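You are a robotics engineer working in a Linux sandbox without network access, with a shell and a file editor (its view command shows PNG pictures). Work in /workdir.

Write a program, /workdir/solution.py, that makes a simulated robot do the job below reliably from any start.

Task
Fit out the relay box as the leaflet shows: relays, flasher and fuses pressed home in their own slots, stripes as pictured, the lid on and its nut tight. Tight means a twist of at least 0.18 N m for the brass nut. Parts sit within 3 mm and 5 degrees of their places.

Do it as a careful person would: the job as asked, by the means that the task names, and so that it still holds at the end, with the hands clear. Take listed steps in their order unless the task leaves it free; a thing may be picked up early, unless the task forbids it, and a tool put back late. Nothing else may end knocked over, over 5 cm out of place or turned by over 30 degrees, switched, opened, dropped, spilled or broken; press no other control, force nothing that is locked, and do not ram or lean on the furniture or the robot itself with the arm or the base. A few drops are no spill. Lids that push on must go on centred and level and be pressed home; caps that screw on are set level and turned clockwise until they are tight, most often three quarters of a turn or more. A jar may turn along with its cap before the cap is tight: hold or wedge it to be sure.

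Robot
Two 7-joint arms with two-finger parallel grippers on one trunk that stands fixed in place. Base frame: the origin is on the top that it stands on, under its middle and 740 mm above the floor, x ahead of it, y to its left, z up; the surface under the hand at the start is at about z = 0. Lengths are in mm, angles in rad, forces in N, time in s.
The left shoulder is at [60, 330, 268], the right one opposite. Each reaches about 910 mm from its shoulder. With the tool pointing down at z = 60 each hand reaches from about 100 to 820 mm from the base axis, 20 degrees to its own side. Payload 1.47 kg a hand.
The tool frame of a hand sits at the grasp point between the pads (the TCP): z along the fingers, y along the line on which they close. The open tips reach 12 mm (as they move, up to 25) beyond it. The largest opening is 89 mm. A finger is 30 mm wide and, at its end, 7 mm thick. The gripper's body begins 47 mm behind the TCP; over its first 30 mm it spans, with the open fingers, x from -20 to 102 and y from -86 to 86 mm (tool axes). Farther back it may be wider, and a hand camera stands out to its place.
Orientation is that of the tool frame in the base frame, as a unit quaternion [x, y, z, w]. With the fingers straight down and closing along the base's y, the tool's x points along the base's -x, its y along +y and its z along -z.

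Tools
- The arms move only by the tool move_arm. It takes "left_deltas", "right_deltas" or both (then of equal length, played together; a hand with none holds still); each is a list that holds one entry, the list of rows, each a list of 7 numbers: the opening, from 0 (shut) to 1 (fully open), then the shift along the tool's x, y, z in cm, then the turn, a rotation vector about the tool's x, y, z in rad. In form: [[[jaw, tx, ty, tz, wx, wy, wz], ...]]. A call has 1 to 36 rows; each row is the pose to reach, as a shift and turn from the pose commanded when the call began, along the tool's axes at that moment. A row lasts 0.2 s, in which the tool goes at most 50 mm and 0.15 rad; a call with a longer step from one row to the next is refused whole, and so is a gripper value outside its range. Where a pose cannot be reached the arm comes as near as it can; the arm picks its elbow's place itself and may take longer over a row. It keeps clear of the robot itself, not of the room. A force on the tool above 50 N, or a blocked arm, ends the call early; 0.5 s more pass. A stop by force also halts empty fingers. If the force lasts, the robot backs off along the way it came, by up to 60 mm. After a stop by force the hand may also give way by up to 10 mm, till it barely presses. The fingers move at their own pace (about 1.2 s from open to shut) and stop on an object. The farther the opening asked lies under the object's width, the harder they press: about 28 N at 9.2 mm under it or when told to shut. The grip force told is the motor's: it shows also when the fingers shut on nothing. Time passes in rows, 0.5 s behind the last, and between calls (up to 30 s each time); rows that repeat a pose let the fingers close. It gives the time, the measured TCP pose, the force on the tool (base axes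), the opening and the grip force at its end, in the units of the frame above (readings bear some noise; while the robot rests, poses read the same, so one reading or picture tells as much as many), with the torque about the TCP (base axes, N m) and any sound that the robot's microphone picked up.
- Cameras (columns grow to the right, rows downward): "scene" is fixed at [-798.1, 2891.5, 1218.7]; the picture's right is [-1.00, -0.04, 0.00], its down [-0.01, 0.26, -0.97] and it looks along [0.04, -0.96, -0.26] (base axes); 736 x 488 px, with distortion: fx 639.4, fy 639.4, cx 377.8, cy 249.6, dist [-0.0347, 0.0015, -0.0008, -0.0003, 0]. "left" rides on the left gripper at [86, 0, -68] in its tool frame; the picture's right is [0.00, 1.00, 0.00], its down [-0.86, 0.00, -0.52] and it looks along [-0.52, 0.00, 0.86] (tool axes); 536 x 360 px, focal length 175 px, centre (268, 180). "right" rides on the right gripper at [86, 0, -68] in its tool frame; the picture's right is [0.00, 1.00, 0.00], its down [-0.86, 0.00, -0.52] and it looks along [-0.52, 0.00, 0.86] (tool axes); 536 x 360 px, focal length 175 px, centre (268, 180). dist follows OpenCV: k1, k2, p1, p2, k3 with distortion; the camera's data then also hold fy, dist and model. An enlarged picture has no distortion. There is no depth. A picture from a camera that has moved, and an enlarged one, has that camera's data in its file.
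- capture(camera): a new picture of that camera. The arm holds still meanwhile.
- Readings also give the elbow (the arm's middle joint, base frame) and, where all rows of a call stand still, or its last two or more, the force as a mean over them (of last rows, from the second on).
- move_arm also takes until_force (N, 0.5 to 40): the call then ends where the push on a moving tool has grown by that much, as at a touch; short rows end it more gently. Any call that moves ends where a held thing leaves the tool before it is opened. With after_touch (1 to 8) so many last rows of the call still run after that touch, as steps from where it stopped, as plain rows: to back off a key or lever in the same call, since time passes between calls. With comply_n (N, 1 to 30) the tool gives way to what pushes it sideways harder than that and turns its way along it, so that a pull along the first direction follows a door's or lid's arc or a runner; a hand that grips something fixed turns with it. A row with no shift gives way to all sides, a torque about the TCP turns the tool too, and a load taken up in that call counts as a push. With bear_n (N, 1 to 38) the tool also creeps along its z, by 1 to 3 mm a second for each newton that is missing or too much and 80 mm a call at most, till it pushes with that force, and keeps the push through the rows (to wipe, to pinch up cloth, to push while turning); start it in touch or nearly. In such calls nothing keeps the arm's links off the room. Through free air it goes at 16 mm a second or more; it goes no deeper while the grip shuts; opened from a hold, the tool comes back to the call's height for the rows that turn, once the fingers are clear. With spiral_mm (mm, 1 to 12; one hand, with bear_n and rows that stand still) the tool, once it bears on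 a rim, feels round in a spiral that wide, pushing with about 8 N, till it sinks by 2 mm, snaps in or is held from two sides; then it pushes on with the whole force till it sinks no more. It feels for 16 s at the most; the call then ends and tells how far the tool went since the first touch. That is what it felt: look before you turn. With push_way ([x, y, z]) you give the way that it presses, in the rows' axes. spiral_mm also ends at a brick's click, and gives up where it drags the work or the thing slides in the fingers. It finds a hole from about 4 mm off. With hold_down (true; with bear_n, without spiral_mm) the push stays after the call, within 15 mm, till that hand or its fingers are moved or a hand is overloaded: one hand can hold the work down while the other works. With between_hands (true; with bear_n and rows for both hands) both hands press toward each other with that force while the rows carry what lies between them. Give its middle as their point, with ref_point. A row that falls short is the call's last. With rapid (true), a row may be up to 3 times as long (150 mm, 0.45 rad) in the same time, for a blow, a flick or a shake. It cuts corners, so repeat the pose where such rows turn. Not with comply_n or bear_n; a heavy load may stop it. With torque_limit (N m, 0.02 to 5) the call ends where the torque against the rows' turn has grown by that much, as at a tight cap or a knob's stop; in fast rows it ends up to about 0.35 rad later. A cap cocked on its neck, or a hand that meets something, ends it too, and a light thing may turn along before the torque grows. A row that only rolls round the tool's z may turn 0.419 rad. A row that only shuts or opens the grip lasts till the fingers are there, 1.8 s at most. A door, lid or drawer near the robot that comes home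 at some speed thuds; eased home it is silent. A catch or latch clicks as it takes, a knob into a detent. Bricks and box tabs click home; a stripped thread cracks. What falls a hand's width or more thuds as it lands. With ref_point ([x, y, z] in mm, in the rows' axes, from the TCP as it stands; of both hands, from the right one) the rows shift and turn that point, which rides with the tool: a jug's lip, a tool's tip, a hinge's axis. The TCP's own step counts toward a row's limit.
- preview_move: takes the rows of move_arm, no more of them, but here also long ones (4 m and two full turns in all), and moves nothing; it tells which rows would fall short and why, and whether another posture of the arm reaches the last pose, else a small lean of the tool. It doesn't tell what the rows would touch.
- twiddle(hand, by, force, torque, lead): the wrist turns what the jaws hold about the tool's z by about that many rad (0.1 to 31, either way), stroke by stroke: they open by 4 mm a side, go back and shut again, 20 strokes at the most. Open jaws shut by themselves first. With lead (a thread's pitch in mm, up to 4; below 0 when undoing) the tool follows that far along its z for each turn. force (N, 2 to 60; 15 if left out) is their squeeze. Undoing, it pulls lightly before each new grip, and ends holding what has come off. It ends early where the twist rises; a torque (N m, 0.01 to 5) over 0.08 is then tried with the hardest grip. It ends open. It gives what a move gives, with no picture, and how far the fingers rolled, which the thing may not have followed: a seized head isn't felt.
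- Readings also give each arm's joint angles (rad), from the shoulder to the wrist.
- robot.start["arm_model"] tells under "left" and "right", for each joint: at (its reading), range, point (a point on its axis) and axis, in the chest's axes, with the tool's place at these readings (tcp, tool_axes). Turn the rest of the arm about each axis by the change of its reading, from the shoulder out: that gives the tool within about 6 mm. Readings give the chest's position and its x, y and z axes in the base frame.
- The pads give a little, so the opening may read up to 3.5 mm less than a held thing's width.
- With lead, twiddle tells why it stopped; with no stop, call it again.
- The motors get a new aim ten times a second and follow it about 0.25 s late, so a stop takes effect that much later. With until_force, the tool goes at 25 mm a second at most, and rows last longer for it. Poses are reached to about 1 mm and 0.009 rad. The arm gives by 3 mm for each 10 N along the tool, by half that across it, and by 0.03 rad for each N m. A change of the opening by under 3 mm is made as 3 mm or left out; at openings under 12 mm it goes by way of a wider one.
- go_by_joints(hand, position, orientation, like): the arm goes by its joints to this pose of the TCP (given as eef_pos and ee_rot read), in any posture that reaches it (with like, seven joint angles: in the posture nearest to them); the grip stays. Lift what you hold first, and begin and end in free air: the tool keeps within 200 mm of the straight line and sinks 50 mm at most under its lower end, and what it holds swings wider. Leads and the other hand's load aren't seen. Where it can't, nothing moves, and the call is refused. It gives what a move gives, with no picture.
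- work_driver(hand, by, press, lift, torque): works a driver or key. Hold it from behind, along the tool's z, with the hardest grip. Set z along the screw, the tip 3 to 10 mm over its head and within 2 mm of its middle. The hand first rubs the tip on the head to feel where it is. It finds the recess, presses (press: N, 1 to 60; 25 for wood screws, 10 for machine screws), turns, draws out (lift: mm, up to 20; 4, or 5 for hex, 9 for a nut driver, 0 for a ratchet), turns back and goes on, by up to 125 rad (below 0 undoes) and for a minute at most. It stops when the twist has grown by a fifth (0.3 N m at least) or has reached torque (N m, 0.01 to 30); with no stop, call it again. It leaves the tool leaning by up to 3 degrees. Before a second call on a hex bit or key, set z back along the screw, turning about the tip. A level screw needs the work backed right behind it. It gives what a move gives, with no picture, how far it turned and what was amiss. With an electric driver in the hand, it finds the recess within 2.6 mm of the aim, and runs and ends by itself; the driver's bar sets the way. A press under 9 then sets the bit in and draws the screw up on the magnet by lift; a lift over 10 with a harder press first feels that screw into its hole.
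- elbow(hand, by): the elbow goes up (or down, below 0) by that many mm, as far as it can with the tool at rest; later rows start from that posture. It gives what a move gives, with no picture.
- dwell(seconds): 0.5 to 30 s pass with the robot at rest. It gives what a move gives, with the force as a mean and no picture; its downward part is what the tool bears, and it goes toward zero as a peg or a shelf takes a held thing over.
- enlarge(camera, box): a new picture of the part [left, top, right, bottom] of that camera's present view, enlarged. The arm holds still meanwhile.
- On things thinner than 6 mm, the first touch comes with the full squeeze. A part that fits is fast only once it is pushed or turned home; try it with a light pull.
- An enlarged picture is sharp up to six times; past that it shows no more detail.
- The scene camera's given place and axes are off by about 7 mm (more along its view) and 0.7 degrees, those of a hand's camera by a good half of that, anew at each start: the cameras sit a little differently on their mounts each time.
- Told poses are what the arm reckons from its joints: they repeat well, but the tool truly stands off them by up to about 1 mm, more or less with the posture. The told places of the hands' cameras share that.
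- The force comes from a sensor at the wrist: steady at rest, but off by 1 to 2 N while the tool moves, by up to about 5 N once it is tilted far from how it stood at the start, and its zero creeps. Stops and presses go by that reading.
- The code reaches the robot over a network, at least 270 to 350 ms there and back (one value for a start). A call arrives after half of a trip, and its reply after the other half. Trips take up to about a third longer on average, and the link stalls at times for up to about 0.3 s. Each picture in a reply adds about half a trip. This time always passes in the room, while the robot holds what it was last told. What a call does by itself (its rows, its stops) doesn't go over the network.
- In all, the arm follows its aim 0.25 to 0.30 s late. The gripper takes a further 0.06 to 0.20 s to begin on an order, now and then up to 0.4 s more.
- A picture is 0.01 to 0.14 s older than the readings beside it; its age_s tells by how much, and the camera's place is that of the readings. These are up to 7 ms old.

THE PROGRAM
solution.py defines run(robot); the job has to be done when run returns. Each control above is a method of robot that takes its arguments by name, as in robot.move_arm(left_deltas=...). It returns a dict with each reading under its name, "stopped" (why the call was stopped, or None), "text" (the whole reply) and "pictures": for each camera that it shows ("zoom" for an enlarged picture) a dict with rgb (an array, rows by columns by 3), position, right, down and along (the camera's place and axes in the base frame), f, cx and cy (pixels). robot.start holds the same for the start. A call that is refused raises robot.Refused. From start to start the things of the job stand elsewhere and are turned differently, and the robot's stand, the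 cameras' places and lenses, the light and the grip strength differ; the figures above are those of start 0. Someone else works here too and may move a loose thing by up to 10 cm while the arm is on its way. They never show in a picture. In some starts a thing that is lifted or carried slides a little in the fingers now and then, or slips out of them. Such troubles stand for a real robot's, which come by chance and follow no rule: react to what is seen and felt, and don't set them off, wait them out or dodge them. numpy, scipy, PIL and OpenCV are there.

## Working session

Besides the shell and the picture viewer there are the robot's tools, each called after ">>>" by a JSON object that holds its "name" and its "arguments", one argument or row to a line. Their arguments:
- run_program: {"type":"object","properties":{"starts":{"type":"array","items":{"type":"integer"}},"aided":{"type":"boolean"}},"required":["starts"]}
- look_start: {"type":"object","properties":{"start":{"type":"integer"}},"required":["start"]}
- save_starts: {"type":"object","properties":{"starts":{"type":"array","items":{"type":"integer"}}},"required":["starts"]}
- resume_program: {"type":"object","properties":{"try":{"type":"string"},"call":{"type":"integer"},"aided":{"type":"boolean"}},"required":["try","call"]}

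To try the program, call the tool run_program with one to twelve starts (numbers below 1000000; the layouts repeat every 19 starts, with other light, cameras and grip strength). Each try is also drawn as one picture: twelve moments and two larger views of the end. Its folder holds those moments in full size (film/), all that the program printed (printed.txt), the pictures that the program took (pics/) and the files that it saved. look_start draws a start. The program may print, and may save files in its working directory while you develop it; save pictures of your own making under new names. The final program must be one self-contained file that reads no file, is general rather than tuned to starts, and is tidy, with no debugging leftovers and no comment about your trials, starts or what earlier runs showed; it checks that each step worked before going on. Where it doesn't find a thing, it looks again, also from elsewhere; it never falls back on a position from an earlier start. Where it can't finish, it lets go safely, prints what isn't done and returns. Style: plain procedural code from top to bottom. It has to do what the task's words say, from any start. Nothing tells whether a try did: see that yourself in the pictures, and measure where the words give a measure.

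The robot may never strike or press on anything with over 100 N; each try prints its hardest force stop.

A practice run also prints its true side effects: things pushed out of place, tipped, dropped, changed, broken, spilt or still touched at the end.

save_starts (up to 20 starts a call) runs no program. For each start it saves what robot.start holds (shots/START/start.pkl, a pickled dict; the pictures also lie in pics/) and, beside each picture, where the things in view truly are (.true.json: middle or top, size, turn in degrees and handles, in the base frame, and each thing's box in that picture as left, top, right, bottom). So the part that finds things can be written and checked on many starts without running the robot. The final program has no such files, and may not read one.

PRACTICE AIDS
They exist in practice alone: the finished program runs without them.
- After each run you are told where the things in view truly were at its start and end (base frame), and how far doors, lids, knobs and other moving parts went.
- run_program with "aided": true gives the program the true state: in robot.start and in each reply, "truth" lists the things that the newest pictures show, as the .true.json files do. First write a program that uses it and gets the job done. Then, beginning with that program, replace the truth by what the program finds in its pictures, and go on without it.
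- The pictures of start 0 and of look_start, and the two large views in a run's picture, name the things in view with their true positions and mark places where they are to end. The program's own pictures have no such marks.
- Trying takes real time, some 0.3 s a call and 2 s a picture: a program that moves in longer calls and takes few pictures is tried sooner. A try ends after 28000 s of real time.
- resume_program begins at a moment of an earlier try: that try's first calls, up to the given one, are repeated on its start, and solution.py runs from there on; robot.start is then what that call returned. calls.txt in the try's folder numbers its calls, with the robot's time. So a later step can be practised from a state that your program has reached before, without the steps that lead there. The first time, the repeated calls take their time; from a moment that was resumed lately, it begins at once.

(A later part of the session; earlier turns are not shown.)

```bash
cd /workdir && cat dev/p1_head.py dev/p2_models.py dev/p3_fit.py
```

```text
"""Fits out the relay box: relays, flasher, fuses, lid and nut, in the leaflet's order.

Lengths are in mm.  Poses are 4 x 4 matrices in the base frame.  Each hand camera is first
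calibrated on the box's deck; parts are then measured by fitting their edges in the pictures.
"""
import cv2
import numpy as np
from numpy.linalg import inv, norm
from scipy.optimize import least_squares
from scipy.spatial.transform import Rotation

HANDS = ("left", "right")
S = {}


class Trouble(Exception):
    """A step did not work out."""


# ---------------------------------------------------------------- poses

def pose(R=np.eye(3), p=(0, 0, 0)):
    T = np.eye(4)
    T[:3, :3], T[:3, 3] = R, p
    return T


def shift(x=0.0, y=0.0, z=0.0):
    return pose(p=(x, y, z))


def spin(w):
    return cv2.Rodrigues(np.array(w, float))[0]


def turn(axis, degrees):
    return pose(spin(np.eye(3)["xyz".index(axis)] * np.radians(degrees)))


def rotvec(T):
    return Rotation.from_matrix(T[:3, :3]).as_rotvec()


def small(v):
    """The pose of a shift and a rotation vector."""
    return pose(spin(v[3:6]), v[:3])


def apply(T, points):
    return np.asarray(points, float) @ T[:3, :3].T + T[:3, 3]


def unit(v):
    return v / np.maximum(norm(v, axis=-1, keepdims=True), 1e-9)


def wrapped(degrees):
    return (degrees + 180) % 360 - 180


def grid(*axes):
    return np.array(np.meshgrid(*axes, indexing="ij"), float).reshape(len(axes), -1).T


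def span(reach, step):
    return np.arange(-(reach // step), reach // step + 1) * step


def heading(T):
    return np.degrees(np.arctan2(T[1, 0], T[0, 0]))


def lean(T):
    """How far a tool leans from pointing straight down (degrees)."""
    return np.degrees(np.arccos(np.clip(-T[2, 2], -1, 1)))


def down(p, yaw=0.0, pitch=0.0):
    """Tool pointing down at p; at yaw 0 its camera is on the robot's side."""
    return shift(*p) @ turn("z", yaw) @ turn("y", 180 + pitch)


# ---------------------------------------------------------------- shapes
# An edge sample is a row: point, direction, the normals of its two faces, the way to its
# brighter side (if known), its weight, whether it lies on a smoothly curved face, and the
# radius to which it is rounded.  A block is a pair of a pose and half sizes.

def edge(a, b, n1, n2, brighter=(0, 0, 0), weight=1.0, smooth=0, radius=0.0):
    a, b = np.array(a, float), np.array(b, float)
    length = norm(b - a)
    count = int(np.clip(round(length / 2.5), 1, 16))
    used = max(0.3, 1 - (1.6 + radius) / length)
    centre = (a + b) / 2 - radius * np.add(n1, n2)
    return [[*(centre + (b - a) * used * ((k + 0.5) / count - 0.5)), *unit(b - a),
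             *n1, *n2, *brighter, weight, smooth, radius] for k in range(count)]


def sides(outline):
    """Ends and outward normal of each side of an anticlockwise outline."""
    corners = np.c_[outline, np.zeros(len(outline))]
    return [(a, b, unit(np.cross(b - a, (0, 0, 1))))
            for a, b in zip(corners, np.roll(corners, -1, 0))]


def cuboid(length, width, height, radius):
    up, rows, walls = np.array([0.0, 0, 1]), [], sides(oblong(0, 0, length, width))
    for (a, b, n), (_, _, before) in zip(walls, walls[-1:] + walls):
        rows += edge(a, b, n, -up, radius=radius)
        rows += edge(a + height * up, b + height * up, n, up, radius=radius)
        rows += edge(a, a + height * up, n, before, radius=radius)
    return rows


def lathe(profile, count=30):
    """A round body from its profile: radius and height, from the bottom outward and up."""
    corners = np.insert(np.array(profile, float), 1, 0, axis=1)
    normals = unit(np.cross((0, 1, 0), np.diff(corners, axis=0)))
    step, rows = turn("z", 360 / count), []
    for corner, below, above in zip(corners[1:], normals, normals[1:]):
        rows += edge(corner - (0, 0.5, 0), corner + (0, 0.5, 0), below, above,
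                     weight=corner[0] / 13)
    for a, b, n in zip(corners, corners[1:], normals):
        if b[2] - a[2] > 2.5:
            beside = [apply(turn("z", side * 180 / count), n) for side in (-1, 1)]
            rows += edge(a, b, *beside, smooth=1)
    return [row for k in range(count) for row in moved(np.linalg.matrix_power(step, k), rows)]


def mark(outline, z, shade, weight=1.0, face=1):
    """A flat mark; shade is 1 if it is brighter than its ground, -1 if darker, 0 if either."""
    up = np.array([0.0, 0, 1])
    return [row for a, b, n in sides(outline)
            for row in edge(a + z * up, b + z * up, face * up, face * up, -shade * n, weight)]


def oblong(x, y, length, width):
    return np.array([(-1, -1), (1, -1), (1, 1), (-1, 1)]) * (length / 2, width / 2) + (x, y)


def circle(radius, count=32):
    angles = np.arange(count) * 2 * np.pi / count
    return radius * np.c_[np.cos(angles), np.sin(angles)]


def moved(T, rows):
    rows = np.array(rows, float)
    rows[:, :15] = (rows[:, :15].reshape(-1, 3) @ T[:3, :3].T).reshape(-1, 15)
    rows[:, :3] += T[:3, 3]
    return list(rows)


def block(x, y, z):
    """A block from its ranges along the three axes."""
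    ranges = np.sort(np.array([x, y, z], float), axis=1)
    return shift(*ranges.mean(1)), (ranges[:, 1] - ranges[:, 0]) / 2


def placed(T, blocks):
    return [(T @ B, half) for B, half in blocks]


# The box's frame: origin on the deck at the stud, x toward the relays.
DECK_HEIGHT, STUD_LENGTH, BOARD_HEIGHT = 58.0, 68.0, 12.0
RELAY_SEATS = [shift(29, 46 * (1.5 - k)) for k in range(4)]
FUSE_SEATS = [shift(-22, 29 * (2.5 - k)) for k in range(6)]
LID_SEAT, NUT_SEAT = shift(z=43), shift(z=53)
RELAY_PINS = [(8.5, 0, 1), (0, 8.5, 0), (0, -8.5, 0), (-8.5, 0, 0)]
FLASHER_PINS = [(8, 0, 1), (-3, 8, 0), (-3, -8, 0)]


def deck_shape():
    marks = []
    for seat in FUSE_SEATS:
        x, y = seat[:2, 3]
        marks += [(oblong(x, y, 27.1, 3.9), -1), (oblong(x - 25, y, 11.2, 24.2), 1)]
    for seat, pins in zip(RELAY_SEATS, [RELAY_PINS] * 3 + [FLASHER_PINS]):
        x, y = seat[:2, 3]
        marks.append((oblong(x + 19, y, 4.2, 22.2), 1) if pins is RELAY_PINS
                     else (oblong(x + 19, y, 4.2, 12), -1))
        marks += [(oblong(x + dx, y + dy, *((3.9, 9.1) if across else (9.1, 3.9))), -1)
                  for dx, dy, across in pins]
    rows = mark(oblong(0, 0, 108, 188), 0, 1, 0.5)
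    drawing = np.zeros((4 * 106, 4 * 182), "f4")
    for corners, shade in marks:
        rows += mark(corners, 0, shade, 1 if shade > 0 else 0.6)
        corners = (corners[:, ::-1] + (91, 53)) * 4
        cv2.fillConvexPoly(drawing, corners.round().astype(int), 0.4 if shade > 0 else -1)
    return {"edges": np.array(rows), "solid": [block((-3, 3), (-3, 3), (0, STUD_LENGTH))],
            "drawing": drawing}


def blade(width, length):
    """A flat blade that hangs from the origin, in the x-z plane."""
    w = width / 2
    outline = [(-w, 0), (-w, 1.8 - length), (1.5 - w, -length), (w - 1.5, -length),
               (w, 1.8 - length), (w, 0)]
    rows = [row for a, b, n in sides(outline)[:-1]
            for row in edge(a, b, (0, 0, 1), (0, 0, -1))]
    return moved(turn("x", 90), rows)


def round_solid(radius, low, high):
    B, half = block((-0.92 * radius, 0.92 * radius), (-0.38 * radius, 0.38 * radius), (low, high))
    return [(turn("z", angle) @ B, half) for angle in (0, 45, 90, 135)]


def pinch(T, width, cover, along_x=0.0, along_z=0.0):
    """A way to grip: across the y of T, with the pads reaching cover mm all round a spot."""
    spots = grid(np.linspace(-along_x, along_x, 5), [0], np.linspace(-along_z, along_z, 9))
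    return {"T": T, "width": width, "cover": cover, "spots": spots}


def round_pinches(z, width, cover, along_z):
    return [pinch(shift(z=z) @ turn("z", angle), width, cover, 0, along_z)
            for angle in range(0, 180, 30)]


# A part's frame has its origin in the middle of the face that it is seated on, and the box's
# axes once it is home.  Its rests are the ways in which it can lie, each with the turn about
# the vertical after which it looks the same; its twins are the turns that leave it unchanged.
# To be fitted it is held from above, "bite" mm deep, with the tool at one of its "holds".
# Where it has to be set down for a better grip, it is left in one of its "layings".
UPRIGHT, INVERTED, LYING = np.eye(4), turn("x", 180), turn("x", 90)


def fuse_shape():
    rows = cuboid(29.2, 8.7, 21.6, 0.8)
    for x in (-8.1, 8.1):
        rows += moved(shift(x), blade(8.2, 12.7))
    body = block((-14.6, 14.6), (-4.45, 4.45), (0, 21.6))
    return {"edges": np.array(rows), "half": (14.6, 4.45), "height": 21.6, "pins": 12.7,
            "solid": [body], "blocks": [body, block((-12.2, 12.2), (-0.5, 0.5), (-12.7, 0))],
            "rests": [(UPRIGHT, 180), (INVERTED, 180), (turn("y", 90), 360)]
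            + [(turn("x", tilt), 360) for tilt in (55, 90, 125)]
            + [(turn("y", roll) @ LYING, 360) for roll in (-30, 30)],
            "twins": (0, 180), "holds": (0, 180), "bite": 11, "round": False,
            "pinches": [pinch(shift(z=10.8), 8.7, 4, 10, 6.5),
                        pinch(shift(z=10.8) @ turn("z", 90), 29.2, 3.3, 0.8, 7.3),
                        pinch(shift(z=4.45) @ LYING, 34.3, 2.8)],
            "layings": [LYING, turn("x", -90)]}


def plug_shape(rows, half, height, pins, solid, step):
    for x, y, across in pins:
        rows += moved(shift(x, y) @ turn("z", 90 * across), blade(6.3, 11.3))
    centre = shift(z=height / 2)
    pinches = (round_pinches(height / 2, 2 * half, 5, 11) if step < 90 else
               [pinch(centre @ turn("z", angle), 2 * half, 5, 8, 8) for angle in (0, 90)])
    lying = [LYING @ turn("z", roll) for roll in range(0, 360, step)]
    return {"edges": np.array(rows), "half": (half, half), "height": height, "pins": 11.0,
            "solid": solid, "blocks": solid + [block((-11.7, 9), (-9, 9), (-11, 0))],
            "rests": [(rest, 360) for rest in (UPRIGHT, INVERTED, *lying)],
            "twins": (0,), "holds": range(0, 360, step), "bite": 12, "round": step < 90,
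            "pinches": pinches, "layings": lying}


def relay_shape():
    rows = cuboid(27.8, 27.8, 26.1, 1.3) + mark(oblong(10, 0, 4.3, 22.2), 26.1, 1, 2)
    return plug_shape(rows, 14, 26, RELAY_PINS, [block((-14, 14), (-14, 14), (0, 26))], 90)


def flasher_shape():
    rows = lathe([(0, 0), (14.85, 0), (14.7, 29.8), (13, 32), (0, 32)])
    rows += mark(oblong(8, 0, 4, 12), 32, -1, 3)
    return plug_shape(rows, 14.8, 32, FLASHER_PINS, round_solid(14.8, 0, 32), 45)


def nut_shape():
    rows = lathe([(0, 0), (7.2, 0), (7.2, 5), (13.3, 5), (13.3, 14.2), (12.9, 15), (0, 15)])
    rows += mark(circle(3.9, 16), 15, 0) + mark(circle(3.9, 16), 0, 0, face=-1)
    solid = round_solid(13.3, 5, 15) + round_solid(7.2, 0, 5)
    return {"edges": np.array(rows), "half": (13.3, 13.3), "height": 15.0, "pins": 0.0,
            "solid": solid, "blocks": solid,
            "rests": [(UPRIGHT, 1), (INVERTED, 1)]
            + [(turn("x", tilt), 360) for tilt in (30, 60, 90, 120, 150)],
            "twins": range(0, 360, 30), "holds": range(0, 360, 30), "bite": 9, "round": True,
            "pinches": round_pinches(10, 26.6, 3, 2) + round_pinches(2.5, 14.4, 2, 0.5)
            + [pinch(shift(z=7.5) @ LYING, 15, 4, 3, 3)],
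            "layings": [UPRIGHT]}


def lid_shape():
    """The lid is told by its handle; the clear cover hangs 52 mm below that."""
    rows = moved(shift(z=-4), cuboid(40, 79.4, 14, 2.5)) + mark(circle(3.9, 16), 10, 0, 2)
    handle = block((-20, 20), (-40, 40), (0, 10))
    return {"edges": np.array(rows), "half": (20, 40), "height": 10.0, "pins": 52.0,
            "solid": [handle], "blocks": [handle, block((-59, 59), (-99, 99), (-52, 0))],
            "rests": [(UPRIGHT, 180)],
            "twins": (0, 180), "holds": (90, 270), "bite": 8.5, "round": False,
            "pinches": [], "layings": [UPRIGHT]}


def leaflet_shape():
    """The leaflet's leaning face, from the middle of its foot."""
    face = turn("y", -70)
    return {"edges": np.array(moved(face, mark(oblong(141, 0, 282, 420), 0, 0))), "solid": [],
            "blocks": placed(face, [block((0, 282), (-210, 210), (-60, 0))])}


DECK, FUSE, RELAY, FLASHER = deck_shape(), fuse_shape(), relay_shape(), flasher_shape()
NUT, LID, LEAFLET = nut_shape(), lid_shape(), leaflet_shape()

# What the box stands on and is made of, in its own frame.
BOARD = block((-170, 100), (-370, 370), (-58, -46))
RACKS = [block((-135, -85), (130, 350), (-46, -28)), block((-10, 40), (132, 350), (-46, -28))]
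HOUSING = [block((-68, 68), (-115, 115), (-46, -36)), block((-59, 59), (-99, 99), (-36, -6)),
           block((-8, 8), (-115, 115), (-36, -14)), block((-54, 54), (-94, 94), (-6, 0))]
CLUTTER = [block((-250, 250), (side * 412, side * 900), (-58, 2)) for side in (-1, 1)]
TABLE = block((-2000, 2000), (-2000, 2000), (-100, 0))
PEDESTALS = [*placed(shift(60, 330), round_solid(65, 0, 270)),
             *placed(shift(60, -330), round_solid(65, 0, 270)),
             block((-40, 40), (-40, 40), (0, 900))]

# Each kind of part: its shape and its paint, as hue, hue tolerance, least and most
# saturation, and least and most brightness (the deck's is 1).
KINDS = {"black relay": (RELAY, (0, 999, -1, 0.6, -1, 0.42)),
         "purple relay": (RELAY, (321, 20, 0.2, 2, 0.3, 2)),
         "flasher": (FLASHER, (0, 999, -1, 0.13, 0.9, 2)),
         "green fuse": (FUSE, (130, 12, 0.33, 2, 0.45, 2)),
         "orange fuse": (FUSE, (21, 8, 0.3, 2, 0.6, 2)),
         "yellow fuse": (FUSE, (54, 9, 0.25, 2, 0.6, 2)),
         "blue fuse": (FUSE, (222, 14, 0.42, 2, 0.62, 2)),
         "red fuse": (FUSE, (-2, 11, 0.3, 2, 0.55, 2)),
         "lid": (LID, (0, 999, -1, 0.1, 0.25, 0.62)),
         "nut": (NUT, (41, 6.5, 0.55, 2, 0.25, 2))}
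# How brass looks where it mirrors the light.
GLARE = (0, 999, -1, 0.47, 1.33, 9)

# The leaflet's steps, with the seats counted from its left.
PLUGS = [*zip(["black relay", "black relay", "purple relay", "flasher"], RELAY_SEATS),
         *zip(["green fuse", "orange fuse", "yellow fuse", "blue fuse", "yellow fuse", "red fuse"],
              FUSE_SEATS)]

NUT_TORQUE = 0.27

# ---------------------------------------------------------------- fitting shapes to pictures

def make_view(picture, hand):
    axes = np.array([picture["right"], picture["down"], picture["along"]]).T
    rgb = np.ascontiguousarray(picture["rgb"])
    tone = cv2.GaussianBlur(255 * (rgb.astype("f4") / 255) ** 0.7, (0, 0), 0.8)
    return {"hand": hand, "rgb": rgb, "tone": tone, "f": picture["f"], "hide": [], "cache": {},
            "centre": np.array([picture["cx"], picture["cy"]]) - 0.5,
            "told": pose(Rotation.from_matrix(axes).as_matrix(), picture["position"])}


def camera(view):
    return view["told"] @ S["mount_error"][view["hand"]]


def project(view, M, points):
    """Pixels of points whose frame has the pose M in the camera's."""
    c = apply(M, points)
    return c[..., :2] / np.maximum(c[..., 2:], 1) * view["f"] + view["centre"]


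def sample(image, pixels):
    flat = pixels.astype("f4").reshape(len(pixels), -1, 2)
    values = cv2.remap(image, flat, None, cv2.INTER_LINEAR, borderMode=cv2.BORDER_REPLICATE)
    return values.reshape(pixels.shape[:-1] + image.shape[2:])


def in_picture(view, pixels, border=3):
    return ((pixels > border) & (pixels < np.array(view["rgb"].shape[1::-1]) - border)).all(-1)


def stacked(blocks):
    return np.array([B for B, _ in blocks]), np.array([half for _, half in blocks])


def hidden(points, eye, blocks, grow=0.0):
    """Which points have one of the blocks between them and the eye."""
    if not blocks:
        return np.zeros(len(points), bool)
    B, half = stacked(blocks)
    start, half = (points - B[:, None, :3, 3]) @ B[:, :3, :3], half[:, None] + grow
    way = (eye - points) @ B[:, :3, :3] + 1e-9
    a, b = (-half - start) / way, (half - start) / way
    return (np.minimum(a, b).max(2).clip(0) < np.maximum(a, b).min(2).clip(max=1)).any(0)


def outline(view, shape, T):
    """The shape's edge samples that the view shows: points, pixels, normals, signs, weights."""
    M = inv(camera(view)) @ T
    eye, rows = inv(M)[:3, 3], shape["edges"]
    ray = unit(eye - rows[:, :3])
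    first, second = (rows[:, 6:9] * ray).sum(1), (rows[:, 9:12] * ray).sum(1)
    crease = (first > 0) & (second > 0) & (np.abs(first - second) > 1e-6)
    keep = (np.maximum(first, second) > 0) & ~(crease & (rows[:, 16] > 0))
    keep &= np.abs((rows[:, 3:6] * ray).sum(1)) < 0.93
    rows, crease, ray = rows[keep], crease[keep], ray[keep]
    outward, grazed = unit(rows[:, 6:9] + rows[:, 9:12]), unit(np.cross(rows[:, 3:6], ray))
    grazed *= np.sign((grazed * outward).sum(1, keepdims=True))
    points = rows[:, :3] + rows[:, 17:] * np.where(crease[:, None], outward, grazed)
    pixels = project(view, M, points)
    keep = in_picture(view, pixels) & ~hidden(points, eye, shape["solid"], -0.8)
    keep &= ~hidden(apply(T, points), apply(T, eye), view["hide"], -0.8)
    rows, crease, points, pixels = rows[keep], crease[keep], points[keep], pixels[keep]
    normals = unit(project(view, M, points + 0.1 * rows[:, 3:6]) - pixels)[:, ::-1] * (1, -1)
    bright = project(view, M, points + 0.1 * rows[:, 12:15]) - pixels
    signs = np.sign((bright * normals).sum(1).round(9))
    return points, pixels, normals, signs, rows[:, 15] * np.where(crease, 0.4, 1)


def edge_offsets(view, pixels, normals, signs, reach):
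    """How far along each normal the picture's edge lies (pixels), and how clear it is (0..1)."""
    steps = np.arange(-np.ceil(reach) - 1, np.ceil(reach) + 1.1, 0.5)
    line = pixels[:, None] + steps[:, None] * normals[:, None]
    along = (normals[:, ::-1] * (1, -1))[:, None]
    profile = sum(sample(view["tone"], line + k * along) for k in (-3, -1.5, 0, 1.5, 3)) / 5
    slope, steps = profile[:, 3:] - profile[:, :-3], steps[1:-2] + 0.25
    strength = norm(slope, axis=2) * (signs[:, None] * slope.sum(2) >= 0)
    left, mid, right = strength[:, :-2], strength[:, 1:-1], strength[:, 2:]
    peak = (mid >= left) & (mid > right)
    merit = peak * np.sqrt(mid) * np.exp(-0.7 * (steps[1:-1] / reach) ** 2)
    at = np.arange(len(pixels)), merit.argmax(1)
    bend = np.minimum(left[at] - 2 * mid[at] + right[at], -1e-6)
    offsets = steps[1:-1][at[1]] + 0.25 * np.clip((left[at] - right[at]) / bend, -1, 1)
    return offsets, peak[at] * np.clip((mid[at] - 3) / 9, 0, 1)


def matches(view, shape, T, reach):
    """Edge samples, with the pixels where the picture has them; reach is in mm."""
    points, pixels, normals, signs, weight = outline(view, shape, T)
    scale = view["f"] / max(20, (inv(camera(view)) @ T)[2, 3])
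    if not len(points):
        return points, pixels, normals, weight, weight, scale
    offsets, clear = edge_offsets(view, pixels, normals, signs, max(1.5, reach * scale))
    return points, pixels + offsets[:, None] * normals, normals, weight, clear, scale


def refine(views, shape, T, spread, axes=None, least=15, reaches=(2.5, 2, 1.5, 1, 0.7, 0.5, 0.5)):
    """Fits the pose; spread tells how far it may be off (mm and degrees), in the frame axes.

    Gives the pose and the share of its edges that the pictures bear out, counting at least
    so many edge samples.
    """
    prior, D = T, inv(shift(*T[:3, 3]) if axes is None else axes) @ T
    Q = np.kron(np.eye(2), D[:3, :3])
    Q[:3, 3:] = np.cross(D[:3, 3], D[:3, :3].T).T
    stiffness = Q.T / (np.array(spread) * np.r_[1, 1, 1, np.radians([1, 1, 1])]) ** 2 @ Q
    for reach in reaches:
        found = [(view, matches(view, shape, T, reach)) for view in views]
        for _ in range(2):
            off = inv(prior) @ T
            H, g = stiffness, -stiffness @ np.r_[off[:3, 3], rotvec(off)]
            borne = total = 1e-9
            for view, (points, pixels, normals, weight, clear, scale) in found:
                M = inv(camera(view)) @ T
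                c = apply(M, points)
                miss = ((pixels - project(view, M, points)) * normals).sum(1) / scale
                pull = np.c_[normals, -(normals * c[:, :2]).sum(1) / c[:, 2]]
                pull = (pull * (view["f"] / scale / c[:, 2:])) @ M[:3, :3]
                J = np.c_[pull, np.cross(points, pull)]
                w = weight * clear / (1 + (miss / max(0.4 * reach, 0.5 / scale)) ** 2) / 0.3
                H, g = H + (J.T * w) @ J, g + (J.T * w) @ miss
                borne += (weight * clear * np.exp(-(miss / max(0.5, 1.2 / scale)) ** 2)).sum()
                total += weight.sum()
            T = T @ small(np.linalg.solve(H, g))
    return T, borne / max(total, least)


def edge_maps(view, slack):
    """For eight directions, how clear an edge there is within slack pixels of each pixel."""
    slack = int(np.clip(round(slack), 1, 12))
    cache = view["cache"]
    if slack not in cache:
        tone = cv2.GaussianBlur(view["tone"], (0, 0), 0.5 + 0.15 * slack)
        gx, gy = (cv2.Sobel(tone, cv2.CV_32F, 1 - k, k) / 8 for k in (0, 1))
        xx, xy, yy = (gx * gx).sum(2), (gx * gy).sum(2), (gy * gy).sum(2)
        angle, size = 0.5 * np.arctan2(2 * xy, xx - yy), np.sqrt(xx + yy)
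        size = np.clip((size - 1.5) / 4, 0, 1) * (size > 0.8 * cv2.dilate(size, np.ones((5, 5))))
        disc = cv2.getStructuringElement(cv2.MORPH_ELLIPSE, (2 * slack + 1,) * 2)
        maps = [cv2.dilate((size * np.cos(angle - k * np.pi / 8) ** 16).astype("f4"), disc)
                for k in range(8)]
        cache[slack] = np.uint8([255 * cv2.GaussianBlur(m, (0, 0), 0.6 * slack) for m in maps])
    return cache[slack]


def sweep(views, shape, T, offsets, slack):
    """How well the shape's edges are borne out when it is shifted by each of the offsets."""
    borne, total = np.zeros(len(offsets)), 0
    for view in views:
        points, _, normals, _, weight = outline(view, shape, T)
        M = inv(camera(view))
        maps = edge_maps(view, slack * view["f"] / max(20, (M @ T)[2, 3]))
        pixels = project(view, M, apply(T, points) + offsets[:, None])
        u, v = np.rint(pixels).astype(int).transpose(2, 0, 1)
        way = np.rint(np.arctan2(normals[:, 1], normals[:, 0]) * 8 / np.pi).astype(int) % 8
        found = maps[way, v.clip(0, maps.shape[1] - 1), u.clip(0, maps.shape[2] - 1)]
        borne += (found * in_picture(view, pixels, 0)) @ weight / 255
        total += weight.sum()
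    return borne / max(total, 15)


def slid(views, shape, T, offsets, slack=1.2):
    """The best of the shifted poses, after its score."""
    scores = sweep(views, shape, T, offsets, slack)
    return scores.max(), shift(*offsets[scores.argmax()]) @ T


def best(guesses, count):
    return [T for _, T in sorted(guesses, key=lambda guess: -guess[0])[:count]]


def plan_view(view, T, xs, ys):
    """The picture laid onto the x-y plane of T (rows along x), and where it has pixels."""
    points = np.c_[grid(xs, ys), np.zeros(len(xs) * len(ys))].reshape(len(xs), len(ys), 3)
    pixels = project(view, inv(camera(view)) @ T, points)
    return sample(view["rgb"], pixels), in_picture(view, pixels, 1)


def match_deck(view, T, reach, step):
    """The deck's best match within reach of T, at T's heading and height."""
    rows, columns = 2 * int(53 / step) + 1, 2 * int(91 / step) + 1
    drawing = cv2.resize(DECK["drawing"], (columns, rows), interpolation=cv2.INTER_AREA)
    n = int(reach / step)
    xs, ys = ((np.arange(size + 2 * n) - size // 2 - n) * step for size in (rows, columns))
    rgb, valid = plan_view(view, T, xs, ys)
    grey = rgb.astype("f4").mean(2)
    detail = (grey - cv2.GaussianBlur(grey, (0, 0), 6 / step)) * valid + 1e-3 * grey
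    drawing = cv2.GaussianBlur(drawing - cv2.GaussianBlur(drawing, (0, 0), 6 / step), (0, 0), 0.7)
    _, score, _, (j, i) = cv2.minMaxLoc(cv2.matchTemplate(detail, drawing, cv2.TM_CCOEFF_NORMED))
    return T @ shift((i - n) * step, (j - n) * step), score


def calibrate(hand, views, box):
    """Finds how the hand's camera sits on its mount, and the box, from views of the deck."""
    sigma = np.r_[5, 5, 5, [0.01] * 3, 20, 20, 0.2, 0.1,
                  np.tile([0.4, 0.4, 0.4, 0.001, 0.001, 0.001], len(views))]
    found, whites = [], []
    for view in views:
        T = max((match_deck(view, shift(z=z) @ box, 20, 1.0) for z in span(12, 2)),
                key=lambda match: match[1])[0]
        T, score = refine([view], DECK, T, (9, 9, 9, 1, 1, 1),
                          reaches=(1.5, 1.2, 1, 0.8, 0.5, 0.5))
        if score < 0.5:
            raise Trouble("the box's deck is not plain in the %s camera" % hand)
        found.append(matches(view, DECK, T, 0.5))
        rgb, valid = plan_view(view, T, span(50, 2), span(90, 2))
        whites.append(np.median(rgb[valid], axis=0))
    S["white"][hand] = np.median(whites, axis=0)

    def residuals(x):
        T = box @ small([*x[6:9], 0, 0, x[9]])
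        out = [x / sigma]
        for k, (view, (points, pixels, normals, weight, clear, _)) in enumerate(zip(views, found)):
            M = inv(view["told"] @ small(x[10 + 6 * k:16 + 6 * k]) @ small(x[:6])) @ T
            miss = ((project(view, M, points) - pixels) * normals).sum(1)
            out.append(weight * clear * miss)
        return np.concatenate(out)

    x = np.zeros(len(sigma))
    S["mount_error"][hand] = np.eye(4)
    x = least_squares(residuals, x, x_scale=sigma).x
    S["mount_error"][hand] = small(x[:6])
    return box @ small([*x[6:9], 0, 0, x[9]])
```

```bash
cd /workdir && cat dev/p4_find.py dev/p5_move.py
```

```text
# ---------------------------------------------------------------- finding parts

def middle(shape, T):
    return apply(T, (0, 0, shape["height"] / 2))


def place_of(part):
    return middle(part["shape"], part["T"])


def parts_near(point, reach):
    return [part for part in S["loose"] + S["fitted"] if norm((place_of(part) - point)[:2]) < reach
            and abs(place_of(part)[2] - point[2]) < 30]


def forget(*parts):
    S["loose"] = [part for part in S["loose"] if all(part is not gone for gone in parts)]


def hsv_of(view):
    balanced = cv2.GaussianBlur(view["rgb"], (0, 0), 0.8) / S["white"][view["hand"]]
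    return cv2.cvtColor(balanced.astype("f4"), cv2.COLOR_RGB2HSV)


def paint_match(hsv, paint):
    hue, tolerance, pale, vivid, dark, bright = paint
    h, s, v = np.moveaxis(hsv, -1, 0)
    margins = [(tolerance - np.abs(wrapped(h - hue))) / 6,
               (s - pale) / 0.1, (vivid - s) / 0.06, (v - dark) / 0.12, (bright - v) / 0.12]
    return np.clip(np.min(margins, axis=0) + 0.5, 0, 1).astype("f4")


def paint_map(view, kind):
    cache = view["cache"]
    if kind not in cache:
        hsv = hsv_of(view)
        cache[kind] = paint_match(hsv, KINDS[kind][1])
        if kind == "nut":
            cache[kind] = np.maximum(cache[kind], 0.55 * paint_match(hsv, GLARE))
    return cache[kind]


def paint_share(views, kind, T):
    """How much of the part's body shows its paint, in the view that shows it best."""
    shape, shares = KINDS[kind][0], [0.0]
    points = apply(T, grid(*[(-0.6, 0, 0.6)] * 3) * (*shape["half"], shape["height"] / 2)
                   + (0, 0, shape["height"] / 2))
    for view in views:
        pixels = project(view, inv(camera(view)), points)
        shown = in_picture(view, pixels) & ~hidden(points, camera(view)[:3, 3], view["hide"])
        if shown.sum() > 8:
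            shares.append(sample(paint_map(view, kind), pixels[shown]).mean())
    return max(shares)


def peaks(image, least, radius):
    size = 2 * int(radius) + 1
    return np.argwhere((image > least) & (image == cv2.dilate(image, np.ones((size, size)))))


def patches(view, kind):
    """Places where the view may show a part of this kind."""
    if kind == "lid":
        return handle_places(view)
    radius = 10 * view["f"] / norm(camera(view)[:3, 3] - ground_point(view, BOARD_HEIGHT))
    paint = paint_map(view, kind)
    inner, outer = (cv2.GaussianBlur(paint, (0, 0), k * radius) for k in (0.55, 2.2))
    return [resting_point(view, at[::-1]) for at in peaks(inner - outer, 0.16, radius)]


def handle_places(view):
    """The lid's handle is about as grey as the board, so it is sought by its outline."""
    T = shift(*ground_point(view, BOARD_HEIGHT + LID["pins"]))
    reach = min(150, 270 * norm((camera(view) - T)[:3, 3]) / view["f"])
    steps = span(reach, 3)
    offsets = grid(steps, steps, [0])
    view = dict(view, hide=[])
    scores = np.max([sweep([view], LID, T @ turn("z", yaw), offsets, 2.5)
                     for yaw in range(0, 180, 6)], axis=0).reshape(len(steps), -1)
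    found = sorted(peaks(scores, 0.25, 8), key=lambda at: -scores[tuple(at)])
    return [middle(LID, T) + (*steps[at], 0) for at in found[:4]]


def ground_point(view, height, pixel=None):
    """Where the ray through a pixel (else through the picture's middle) meets a level plane."""
    pixel = np.array(view["rgb"].shape[1::-1]) / 2 if pixel is None else pixel
    eye = camera(view)
    ray = eye[:3, :3] @ np.r_[(pixel - view["centre"]) / view["f"], 1]
    return eye[:3, 3] + ray * (height - eye[2, 3]) / min(ray[2], -0.05)


def resting_point(view, pixel):
    """Where the middle of a small part is that shows at a pixel, if it rests on something."""
    for height in sorted({B[2, 3] + half[2] for B, half in fixtures()[:-1]}, reverse=True):
        point = ground_point(view, height + 9, pixel)
        if floor_under(point) > height - 1:
            break
    return point


def corners(blocks):
    return np.concatenate([apply(B, grid(*[(-1, 1)] * 3) * half) for B, half in blocks])


def fixtures():
    """The blocks of all that is fixed, with the stud last."""
    return [TABLE, *placed(S["box"], [BOARD, *RACKS, *HOUSING, *DECK["solid"]])]


def floor_under(point):
    """The height of the highest fixed top under a point."""
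    return max(B[2, 3] + half[2] for B, half in fixtures()[:-1]
               if B is TABLE[0] or (np.abs(apply(inv(B), point)) < half)[:2].all())


def off_pedestals(points):
    """How far points are from the axis of the nearer arm."""
    return norm(np.abs(points[..., :2]) - PEDESTALS[0][0][:2, 3], axis=-1)


def about(point, rotation):
    return shift(*point) @ rotation @ shift(*-point)


def level_pose(shape, T):
    """The pose in which the part would rest squarely on what is under it, if T is near one."""
    centre = middle(shape, T)
    up = np.eye(3)[np.abs(T[2, :3]).argmax()]
    if shape["round"] and not up[2]:
        up = unit(T[2, :3] * (1, 1, 0))
    up = T[:3, :3] @ up * np.sign(T[2, :3] @ up)
    T = about(centre, pose(spin(np.cross(up, (0, 0, 1))))) @ T
    lifts = [floor_under(centre + (dx, dy, 0)) - corners(placed(T, shape[body]))[:, 2].min()
             for body in ("solid", "blocks") for dx, dy in grid((-4, 0, 4), (-4, 0, 4))]
    lift = min(lifts, key=abs)
    return shift(z=lift) @ T if abs(lift) < 6 and up[2] > 0.975 else None


def fit_part(views, kind, T):
    """Fits a part's pose, squarely at rest where the pictures allow that."""
    shape = KINDS[kind][0]
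    T, score = refine(views, shape, T, (4, 4, 4, 10, 10, 10))
    level = level_pose(shape, T)
    if level is not None:
        level, level_score = refine(views, shape, level, (4, 4, 0.1, 0.02, 0.02, 10))
        if level_score > 0.87 * score:
            T, score = level, max(score, level_score) + 0.03
    sunk = floor_under(middle(shape, T)) - middle(shape, T)[2]
    paint = paint_share(views, kind, T)
    merit = score * min(1, 0.4 + paint) * (1 if sunk < 0 else 0.8)
    return {"kind": kind, "shape": shape, "T": T, "merit": merit,
            "views": [dict(view, cache={}) for view in views]}


def rough_poses(view, kind, point, reach, rests=None):
    """The likeliest ways for a part to lie near a point, as one view has them."""
    shape, guesses = KINDS[kind][0], []
    offsets = grid(span(reach, 1.5), span(reach, 1.5), [0])
    paint = cv2.blur(paint_map(view, kind), (9, 9))
    painted = 0.7 + 0.3 * sample(paint, project(view, inv(camera(view)), point + offsets))
    view = dict(view, hide=[])
    for rest, period in shape["rests"][:rests]:
        turned = []
        for yaw in range(0, period, 5 if shape is LID else 10):
            T = shift(*point) @ turn("z", yaw) @ rest @ shift(z=-shape["height"] / 2)
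            scores = sweep([view], shape, T, offsets, 1.2) * painted
            turned.append((scores.max(), shift(*offsets[scores.argmax()]) @ T))
        guesses += sorted(turned, key=lambda guess: -guess[0])[:2]
    return sorted(guesses, key=lambda guess: -guess[0])


def sightings(view, kind, thorough):
    """The parts of a kind that one view may show; unless thorough, plugs are taken to stand."""
    rests = None if thorough or kind.endswith(("fuse", "nut")) else 1
    for point in patches(view, kind):
        x, y, _ = apply(inv(S["box"]), point)
        on_box = abs(x) < 68 and abs(y) < 115
        behind = apply(inv(S["leaflet"]), point)
        if (behind[0] > 0 and abs(behind[1]) < 215 or off_pedestals(point) < 80
                or not thorough and (on_box or abs(y) > 410 or parts_near(point, 12))):
            continue
        rough = rough_poses(view, kind, point, 6, rests)
        if rough[0][0] > 0.3:
            part = max((fit_part([view], kind, T) for T in best(rough, 3)),
                       key=lambda part: part["merit"])
            if part["merit"] > 0.42:
                yield part


def locate(views, kind, point):
    """Finds a part, lying or leaning in any way, that the first view shows near a point."""
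    shape, fits = KINDS[kind][0], []
    rough = best(rough_poses(views[0], kind, point, 9), 10)
    ray = unit(point - camera(views[0])[:3, 3])
    offsets = (span(30, 1.5)[:, None, None] * ray
               + grid(span(1.5, 1.5), span(1.5, 1.5), [0])).reshape(-1, 3)
    for angle in (0, 18):
        leans = [turn("z", way) @ turn("x", angle) @ turn("z", -way)
                 for way in range(0, 360 if angle else 1, 45)]
        guesses = [slid(views, shape, about(middle(shape, T), lean) @ T, offsets)
                   for T in rough for lean in leans]
        fits += [fit_part(views, kind, T) for T in best(guesses, 5)]
        found = max(fits, key=lambda part: part["merit"])
        if found["merit"] > 0.8:
            break
    return found


def find_leaflet(views):
    offsets = grid(span(60, 4), span(160, 4), [0]) @ S["box"][:3, :3].T
    guesses = [slid(views, LEAFLET, S["box"] @ shift(150, 0, -DECK_HEIGHT) @ turn("z", yaw),
                    offsets, 3) for yaw in span(9, 1.5)]
    return refine(views, LEAFLET, best(guesses, 1)[0], (5, 5, 1, 0.1, 1, 2), reaches=(4, 3, 2))


# ---------------------------------------------------------------- room to move

FULL_OPENING = 88.9
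PALM = [block((-36, 36), (-52, 52), (-150, -46)), block((72, 112), (-13, 13), (-102, -65)),
        block((36, 72), (-13, 13), (-125, -80)), block((-58, -30), (-18, 18), (-125, -80)),
        block((-60, 60), (-60, 60), (-330, -150))]


def tip_depth(opening):
    """How far the finger tips reach beyond the TCP."""
    return np.sqrt(54.7 ** 2 - (opening / 2 - 9.45) ** 2) - 30


def gripper(opening):
    """The hand's blocks in its tool frame; the fingers thicken in steps toward the palm."""
    steps = ((15, 7, 0), (10, 13.5, 9.5), (14, 26, 41), (14, 38, 48), (14, 50, 55))
    return [block((-half, half), (side * opening / 2, side * (opening / 2 + thick)),
                  (-47, tip_depth(opening) - back))
            for half, thick, back in steps for side in (-1, 1)] + PALM


def clearance(blocks, poses, around):
    """For each pose, the blocks' least gap to those around, or a bit less; below 0 they overlap."""
    if len(poses) > 100:
        return np.concatenate([clearance(blocks, poses[k:k + 100], around)
                               for k in range(0, len(poses), 100)])
    (A, a), (B, b) = stacked(blocks), stacked(around)
    A, a = (np.array(poses)[:, None] @ A).reshape(-1, 4, 4), np.tile(a, (len(poses), 1))
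    centres = (A[None, :, :3, 3] - B[:, None, :3, 3]) @ B[:, :3, :3]
    gaps = norm((np.abs(centres) - b[:, None]).clip(0), axis=2).T - norm(a, axis=1)[:, None]
    i, j = np.nonzero(gaps < 16)
    R = B[j, :3, :3].swapaxes(1, 2) @ A[i, :3, :3]
    t = (B[j, None, :3, 3] - A[i, None, :3, 3]) @ A[i, :3, :3]
    own = np.broadcast_to(np.eye(3), R.shape)
    crossed = np.cross(own[:, :, None], R[:, None]).reshape(-1, 9, 3)
    axes = unit(np.concatenate([own, R, crossed + (1e-5, 0, 0)], axis=1))
    apart = (np.abs(axes @ t.swapaxes(1, 2)) - np.abs(axes) @ a[i, :, None]
             - np.abs(axes @ R.swapaxes(1, 2)) @ b[j, :, None])
    gaps[i, j] = apart.max(axis=(1, 2), initial=-99)
    return gaps.reshape(len(poses), -1).min(1)


def hand_blocks(hand, opening=None):
    """The blocks of a hand and of what it holds, in its tool frame."""
    held = S["held"][hand]
    if held:
        return gripper(held["width"]) + placed(inv(held["grip"]), held["shape"]["blocks"])
    return gripper(S["opening"][hand] if opening is None else opening)


def robot_blocks(hand):
    """What the hand must keep clear of on the robot itself."""
    return PEDESTALS + placed(tcp(other(hand)), hand_blocks(other(hand)))


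def obstacles(but=None):
    """The blocks of everything on the table."""
    blocks = fixtures() + placed(S["box"], CLUTTER) + placed(S["leaflet"], LEAFLET["blocks"])
    for part in S["loose"] + S["fitted"]:
        if part is not but:
            blocks += placed(part["T"], part["shape"]["blocks"])
    return blocks


def wrist_roll(hand, T):
    """Roughly how far the wrist is rolled from the middle of its range (degrees)."""
    x, y = T[:2, 3] - S["arms"][hand]["point"][0][:2]
    return wrapped(heading(T) - np.degrees(np.arctan2(y, x)))


def wrist_end(hand, path):
    """Roughly how far from its middle the last joint is at the end of a path (degrees)."""
    rolls = [wrist_roll(hand, T) for T in (S["aim"][hand], *path)]
    return abs(np.degrees(S["reading"][hand + "_joint angles"][6])
               + wrapped(np.diff(rolls)).sum() * S["arms"][hand]["axis"][6][2])


def effort(hand, *poses):
    """A cost for rolling the wrist from pose to pose, and for coming near the arm's limits."""
    rolls = np.array([wrist_roll(hand, T) for T in (S["aim"][hand], *poses)])
    wrists = np.array([apply(T, (0, 0, -269)) for T in poses]) - S["reading"]["chest position"]
    stretch, apart = (norm(wrists - S["arms"][each]["point"][0], axis=1)
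                      for each in (hand, other(hand)))
    return (np.abs(np.diff(rolls)).sum() / 600 + (np.abs(rolls[1:]) - 140).clip(0).sum() / 60
            + (np.abs(stretch - 460) - 250).clip(0).sum() / 8 + (210 - apart).clip(0).sum() / 25
            + (190 - norm(wrists[:, :2], axis=1)).clip(0).sum() / 50)


# ---------------------------------------------------------------- moving

POSTURE = [-0.35, -0.55, -0.15, 2.2, -0.1, 1.5, 0.0]
DETOURS = [(0, 0), (140, 0), (190, 0), (140, 90), (230, 90), (290, 0), (190, 200), (330, 130)]


def call(control, **arguments):
    try:
        reply = getattr(S["robot"], control)(**arguments)
    except S["robot"].Refused as refusal:
        raise Trouble("the robot refused a call (%s)" % refusal)
    S["snaps"] += "snap" in reply["text"].partition("heard:")[2]
    if "left_eef_pos" in reply:
        S["reading"] = reply
    return reply


def tcp(hand):
    reading = S["reading"]
    return pose(Rotation.from_quat(reading[hand + "_ee_rot"]).as_matrix(),
                reading[hand + "_eef_pos"])


def width(hand):
    return S["reading"][hand + "_grip_width"]


def force(hand):
    return np.array(S["reading"][hand + "_force"])


def side_of(hand):
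    return 1 - 2 * HANDS.index(hand)


def other(hand):
    return HANDS[1 - HANDS.index(hand)]


def line(A, B, laps=0, step=45, bow=0):
    """Poses from A to B; laps adds full rolls about the tool's z, and bow a swerve ahead."""
    z = A[:3, :3].T @ B[:3, 2]
    swing = unit(np.cross((0, 0, 1), z)) * np.arccos(np.clip(z[2], -1, 1))
    roll = rotvec(spin(-swing) @ A[:3, :3].T @ B[:3, :3])[2] + 2 * np.pi * laps
    way = (B - A)[:3, 3]
    count = int(max((norm(way) + 4 * bow) / step, (norm(swing) + abs(roll)) / 0.145)) + 1
    return [pose(A[:3, :3] @ spin(swing * t) @ spin((0, 0, roll * t)),
                 A[:3, 3] + way * t + (4 * bow * t * (1 - t), 0, 0))
            for t in np.arange(1, count + 1) / count]


def rows_for(hand, path):
    """The rows for a path; their turns run on past half a turn without a jump."""
    jaw, rows, w = min(1, S["opening"][hand] / FULL_OPENING), [], np.zeros(3)
    for T in path:
        D = inv(S["aim"][hand]) @ T
        axis = unit(rotvec(D))
        w = rotvec(D) + axis * 2 * np.pi * round(axis @ (w - rotvec(D)) / (2 * np.pi))
        rows.append([float(v) for v in (jaw, *D[:3, 3] / 10, *w)])
    return {hand + "_deltas": [rows]}


def play(hand, path, opening=None, **options):
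    """Takes the tool through the poses; tells whether it went unhindered."""
    if opening is not None and not S["held"][hand]:
        S["opening"][hand] = opening
    for k in range(0, len(path), 21):
        piece = path[k:k + 21]
        stopped = call("move_arm", **rows_for(hand, piece), **options)["stopped"]
        miss = inv(piece[-1]) @ tcp(hand)
        miss = np.r_[miss[:3, 3], rotvec(miss)]
        close = not stopped and norm(miss[:3]) < 1.3 and norm(miss[3:]) < 0.012
        S["aim"][hand] = piece[-1] @ small(0.3 * miss) if close else tcp(hand)
        check_hold(hand)
        if stopped:
            return False
    return True


def leave(part, T):
    """Notes about where a part has been left; it is the first of its kind to be sought."""
    S["loose"].append(dict(part, T=T, merit=2, views=[]))


def check_hold(hand):
    held = S["held"][hand]
    if held and width(hand) < held["width"] - 6:
        S["held"][hand], T = None, tcp(hand) @ inv(held["grip"])
        centre = middle(held["shape"], T)
        leave(held, shift(z=floor_under(centre) + 9 - centre[2]) @ T)
        raise Trouble("the %s slipped out of the fingers" % held["kind"])


def move(hand, T, opening=None, step=45, **options):
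    return play(hand, line(S["aim"][hand], T, step=step), opening, **options)


def advance(hand, distance, opening=None, step=45, **options):
    """Moves the tool along its own axis."""
    return move(hand, S["aim"][hand] @ shift(z=distance), opening, step, **options)


def set_jaws(hand, opening):
    play(hand, [S["aim"][hand]], opening)
    return width(hand)


def shortfall(hand, path):
    """Why the arm could not follow the path, if it could not."""
    reply = call("preview_move", **rows_for(hand, path[::-1 - len(path) // 34][::-1]))
    return None if "every row is in reach" in reply else reply["text"]


def route(hand, T, opening=None, then=()):
    """A free way to T, if there is one and the hand can go on from there through then; else None.

    It rises straight up, crosses above all loose things, if need be in a bow away from the
    trunk, and comes straight down.
    """
    A, blocks, robot = S["aim"][hand], hand_blocks(hand, opening), robot_blocks(hand)
    onward = [P for ends in zip([T, *then], then) for P in line(*ends)]
    room = min(8, clearance(blocks, [A], robot)[0] - 1)
    if (clearance(blocks, [T], obstacles())[0] < 1
            or clearance(blocks, [T] + onward, robot).min() <= room):
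        return None
    around = obstacles() + [block((-2000, 2000), (-2000, 2000), (0, 70))]
    ends = {laps: wrist_end(hand, line(A, T, laps)) for laps in (0, 1, -1)}
    for laps in sorted((laps for laps in ends if ends[laps] < 260), key=ends.get):
        faults = []
        for height, bow in DETOURS:
            up, over = (shift(z=max(0, height - P[2, 3])) @ P for P in (A, T))
            rise = line(A, up) + [up] if up[2, 3] > A[2, 3] else []
            fall = [over] + line(over, T) if over[2, 3] > T[2, 3] else []
            path = rise + line(up, over, laps, bow=bow) + fall
            crossing = [up] + line(up, over, laps, 20, bow)
            if (clearance(blocks, crossing, around).min() > 15
                    and clearance(blocks, path + crossing, robot).min() > room):
                faults.append(shortfall(hand, path + onward))
                if not faults[-1]:
                    return path
                if len(faults) == 4 or "7 at its end" in faults[-1]:
                    break
    return None


def follow(hand, path, opening=None):
    if not play(hand, path, opening) or norm((tcp(hand) - path[-1])[:3, 3]) > 4:
        raise Trouble("the %s hand did not get where it was sent" % hand)


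def travel(hand, goals, opening=None):
    """Goes to the first of the poses to which there is a way; tells whether there was one."""
    for T in goals:
        path = route(hand, T, opening)
        if path:
            follow(hand, path, opening)
            return True
    return False


def park(hand):
    """Takes the hand up and out to its own side, from where its camera watches the box.

    The arm's posture drifts as it works, so here it is set back to one with the elbow up.
    """
    side = side_of(hand)
    T = down((320, 520 * side, 340), 210 * side)
    if norm((T - tcp(hand))[:3, 3]) > 5 and not travel(hand, [T], 15):
        follow(hand, line(S["aim"][hand], shift(z=max(0, 260 - tcp(hand)[2, 3])) @ S["aim"][hand]))
    if norm(np.subtract(S["reading"][hand + "_joint angles"], POSTURE)) > 0.5:
        call("go_by_joints", hand=hand, position=T[:3, 3].tolist(), like=POSTURE,
             orientation=Rotation.from_matrix(T[:3, :3]).as_quat().tolist())
        S["aim"][hand] = tcp(hand)
        check_hold(hand)
    if norm((T - tcp(hand))[:3, 3]) > 15:
        raise Trouble("the %s hand has no way out" % hand)
```

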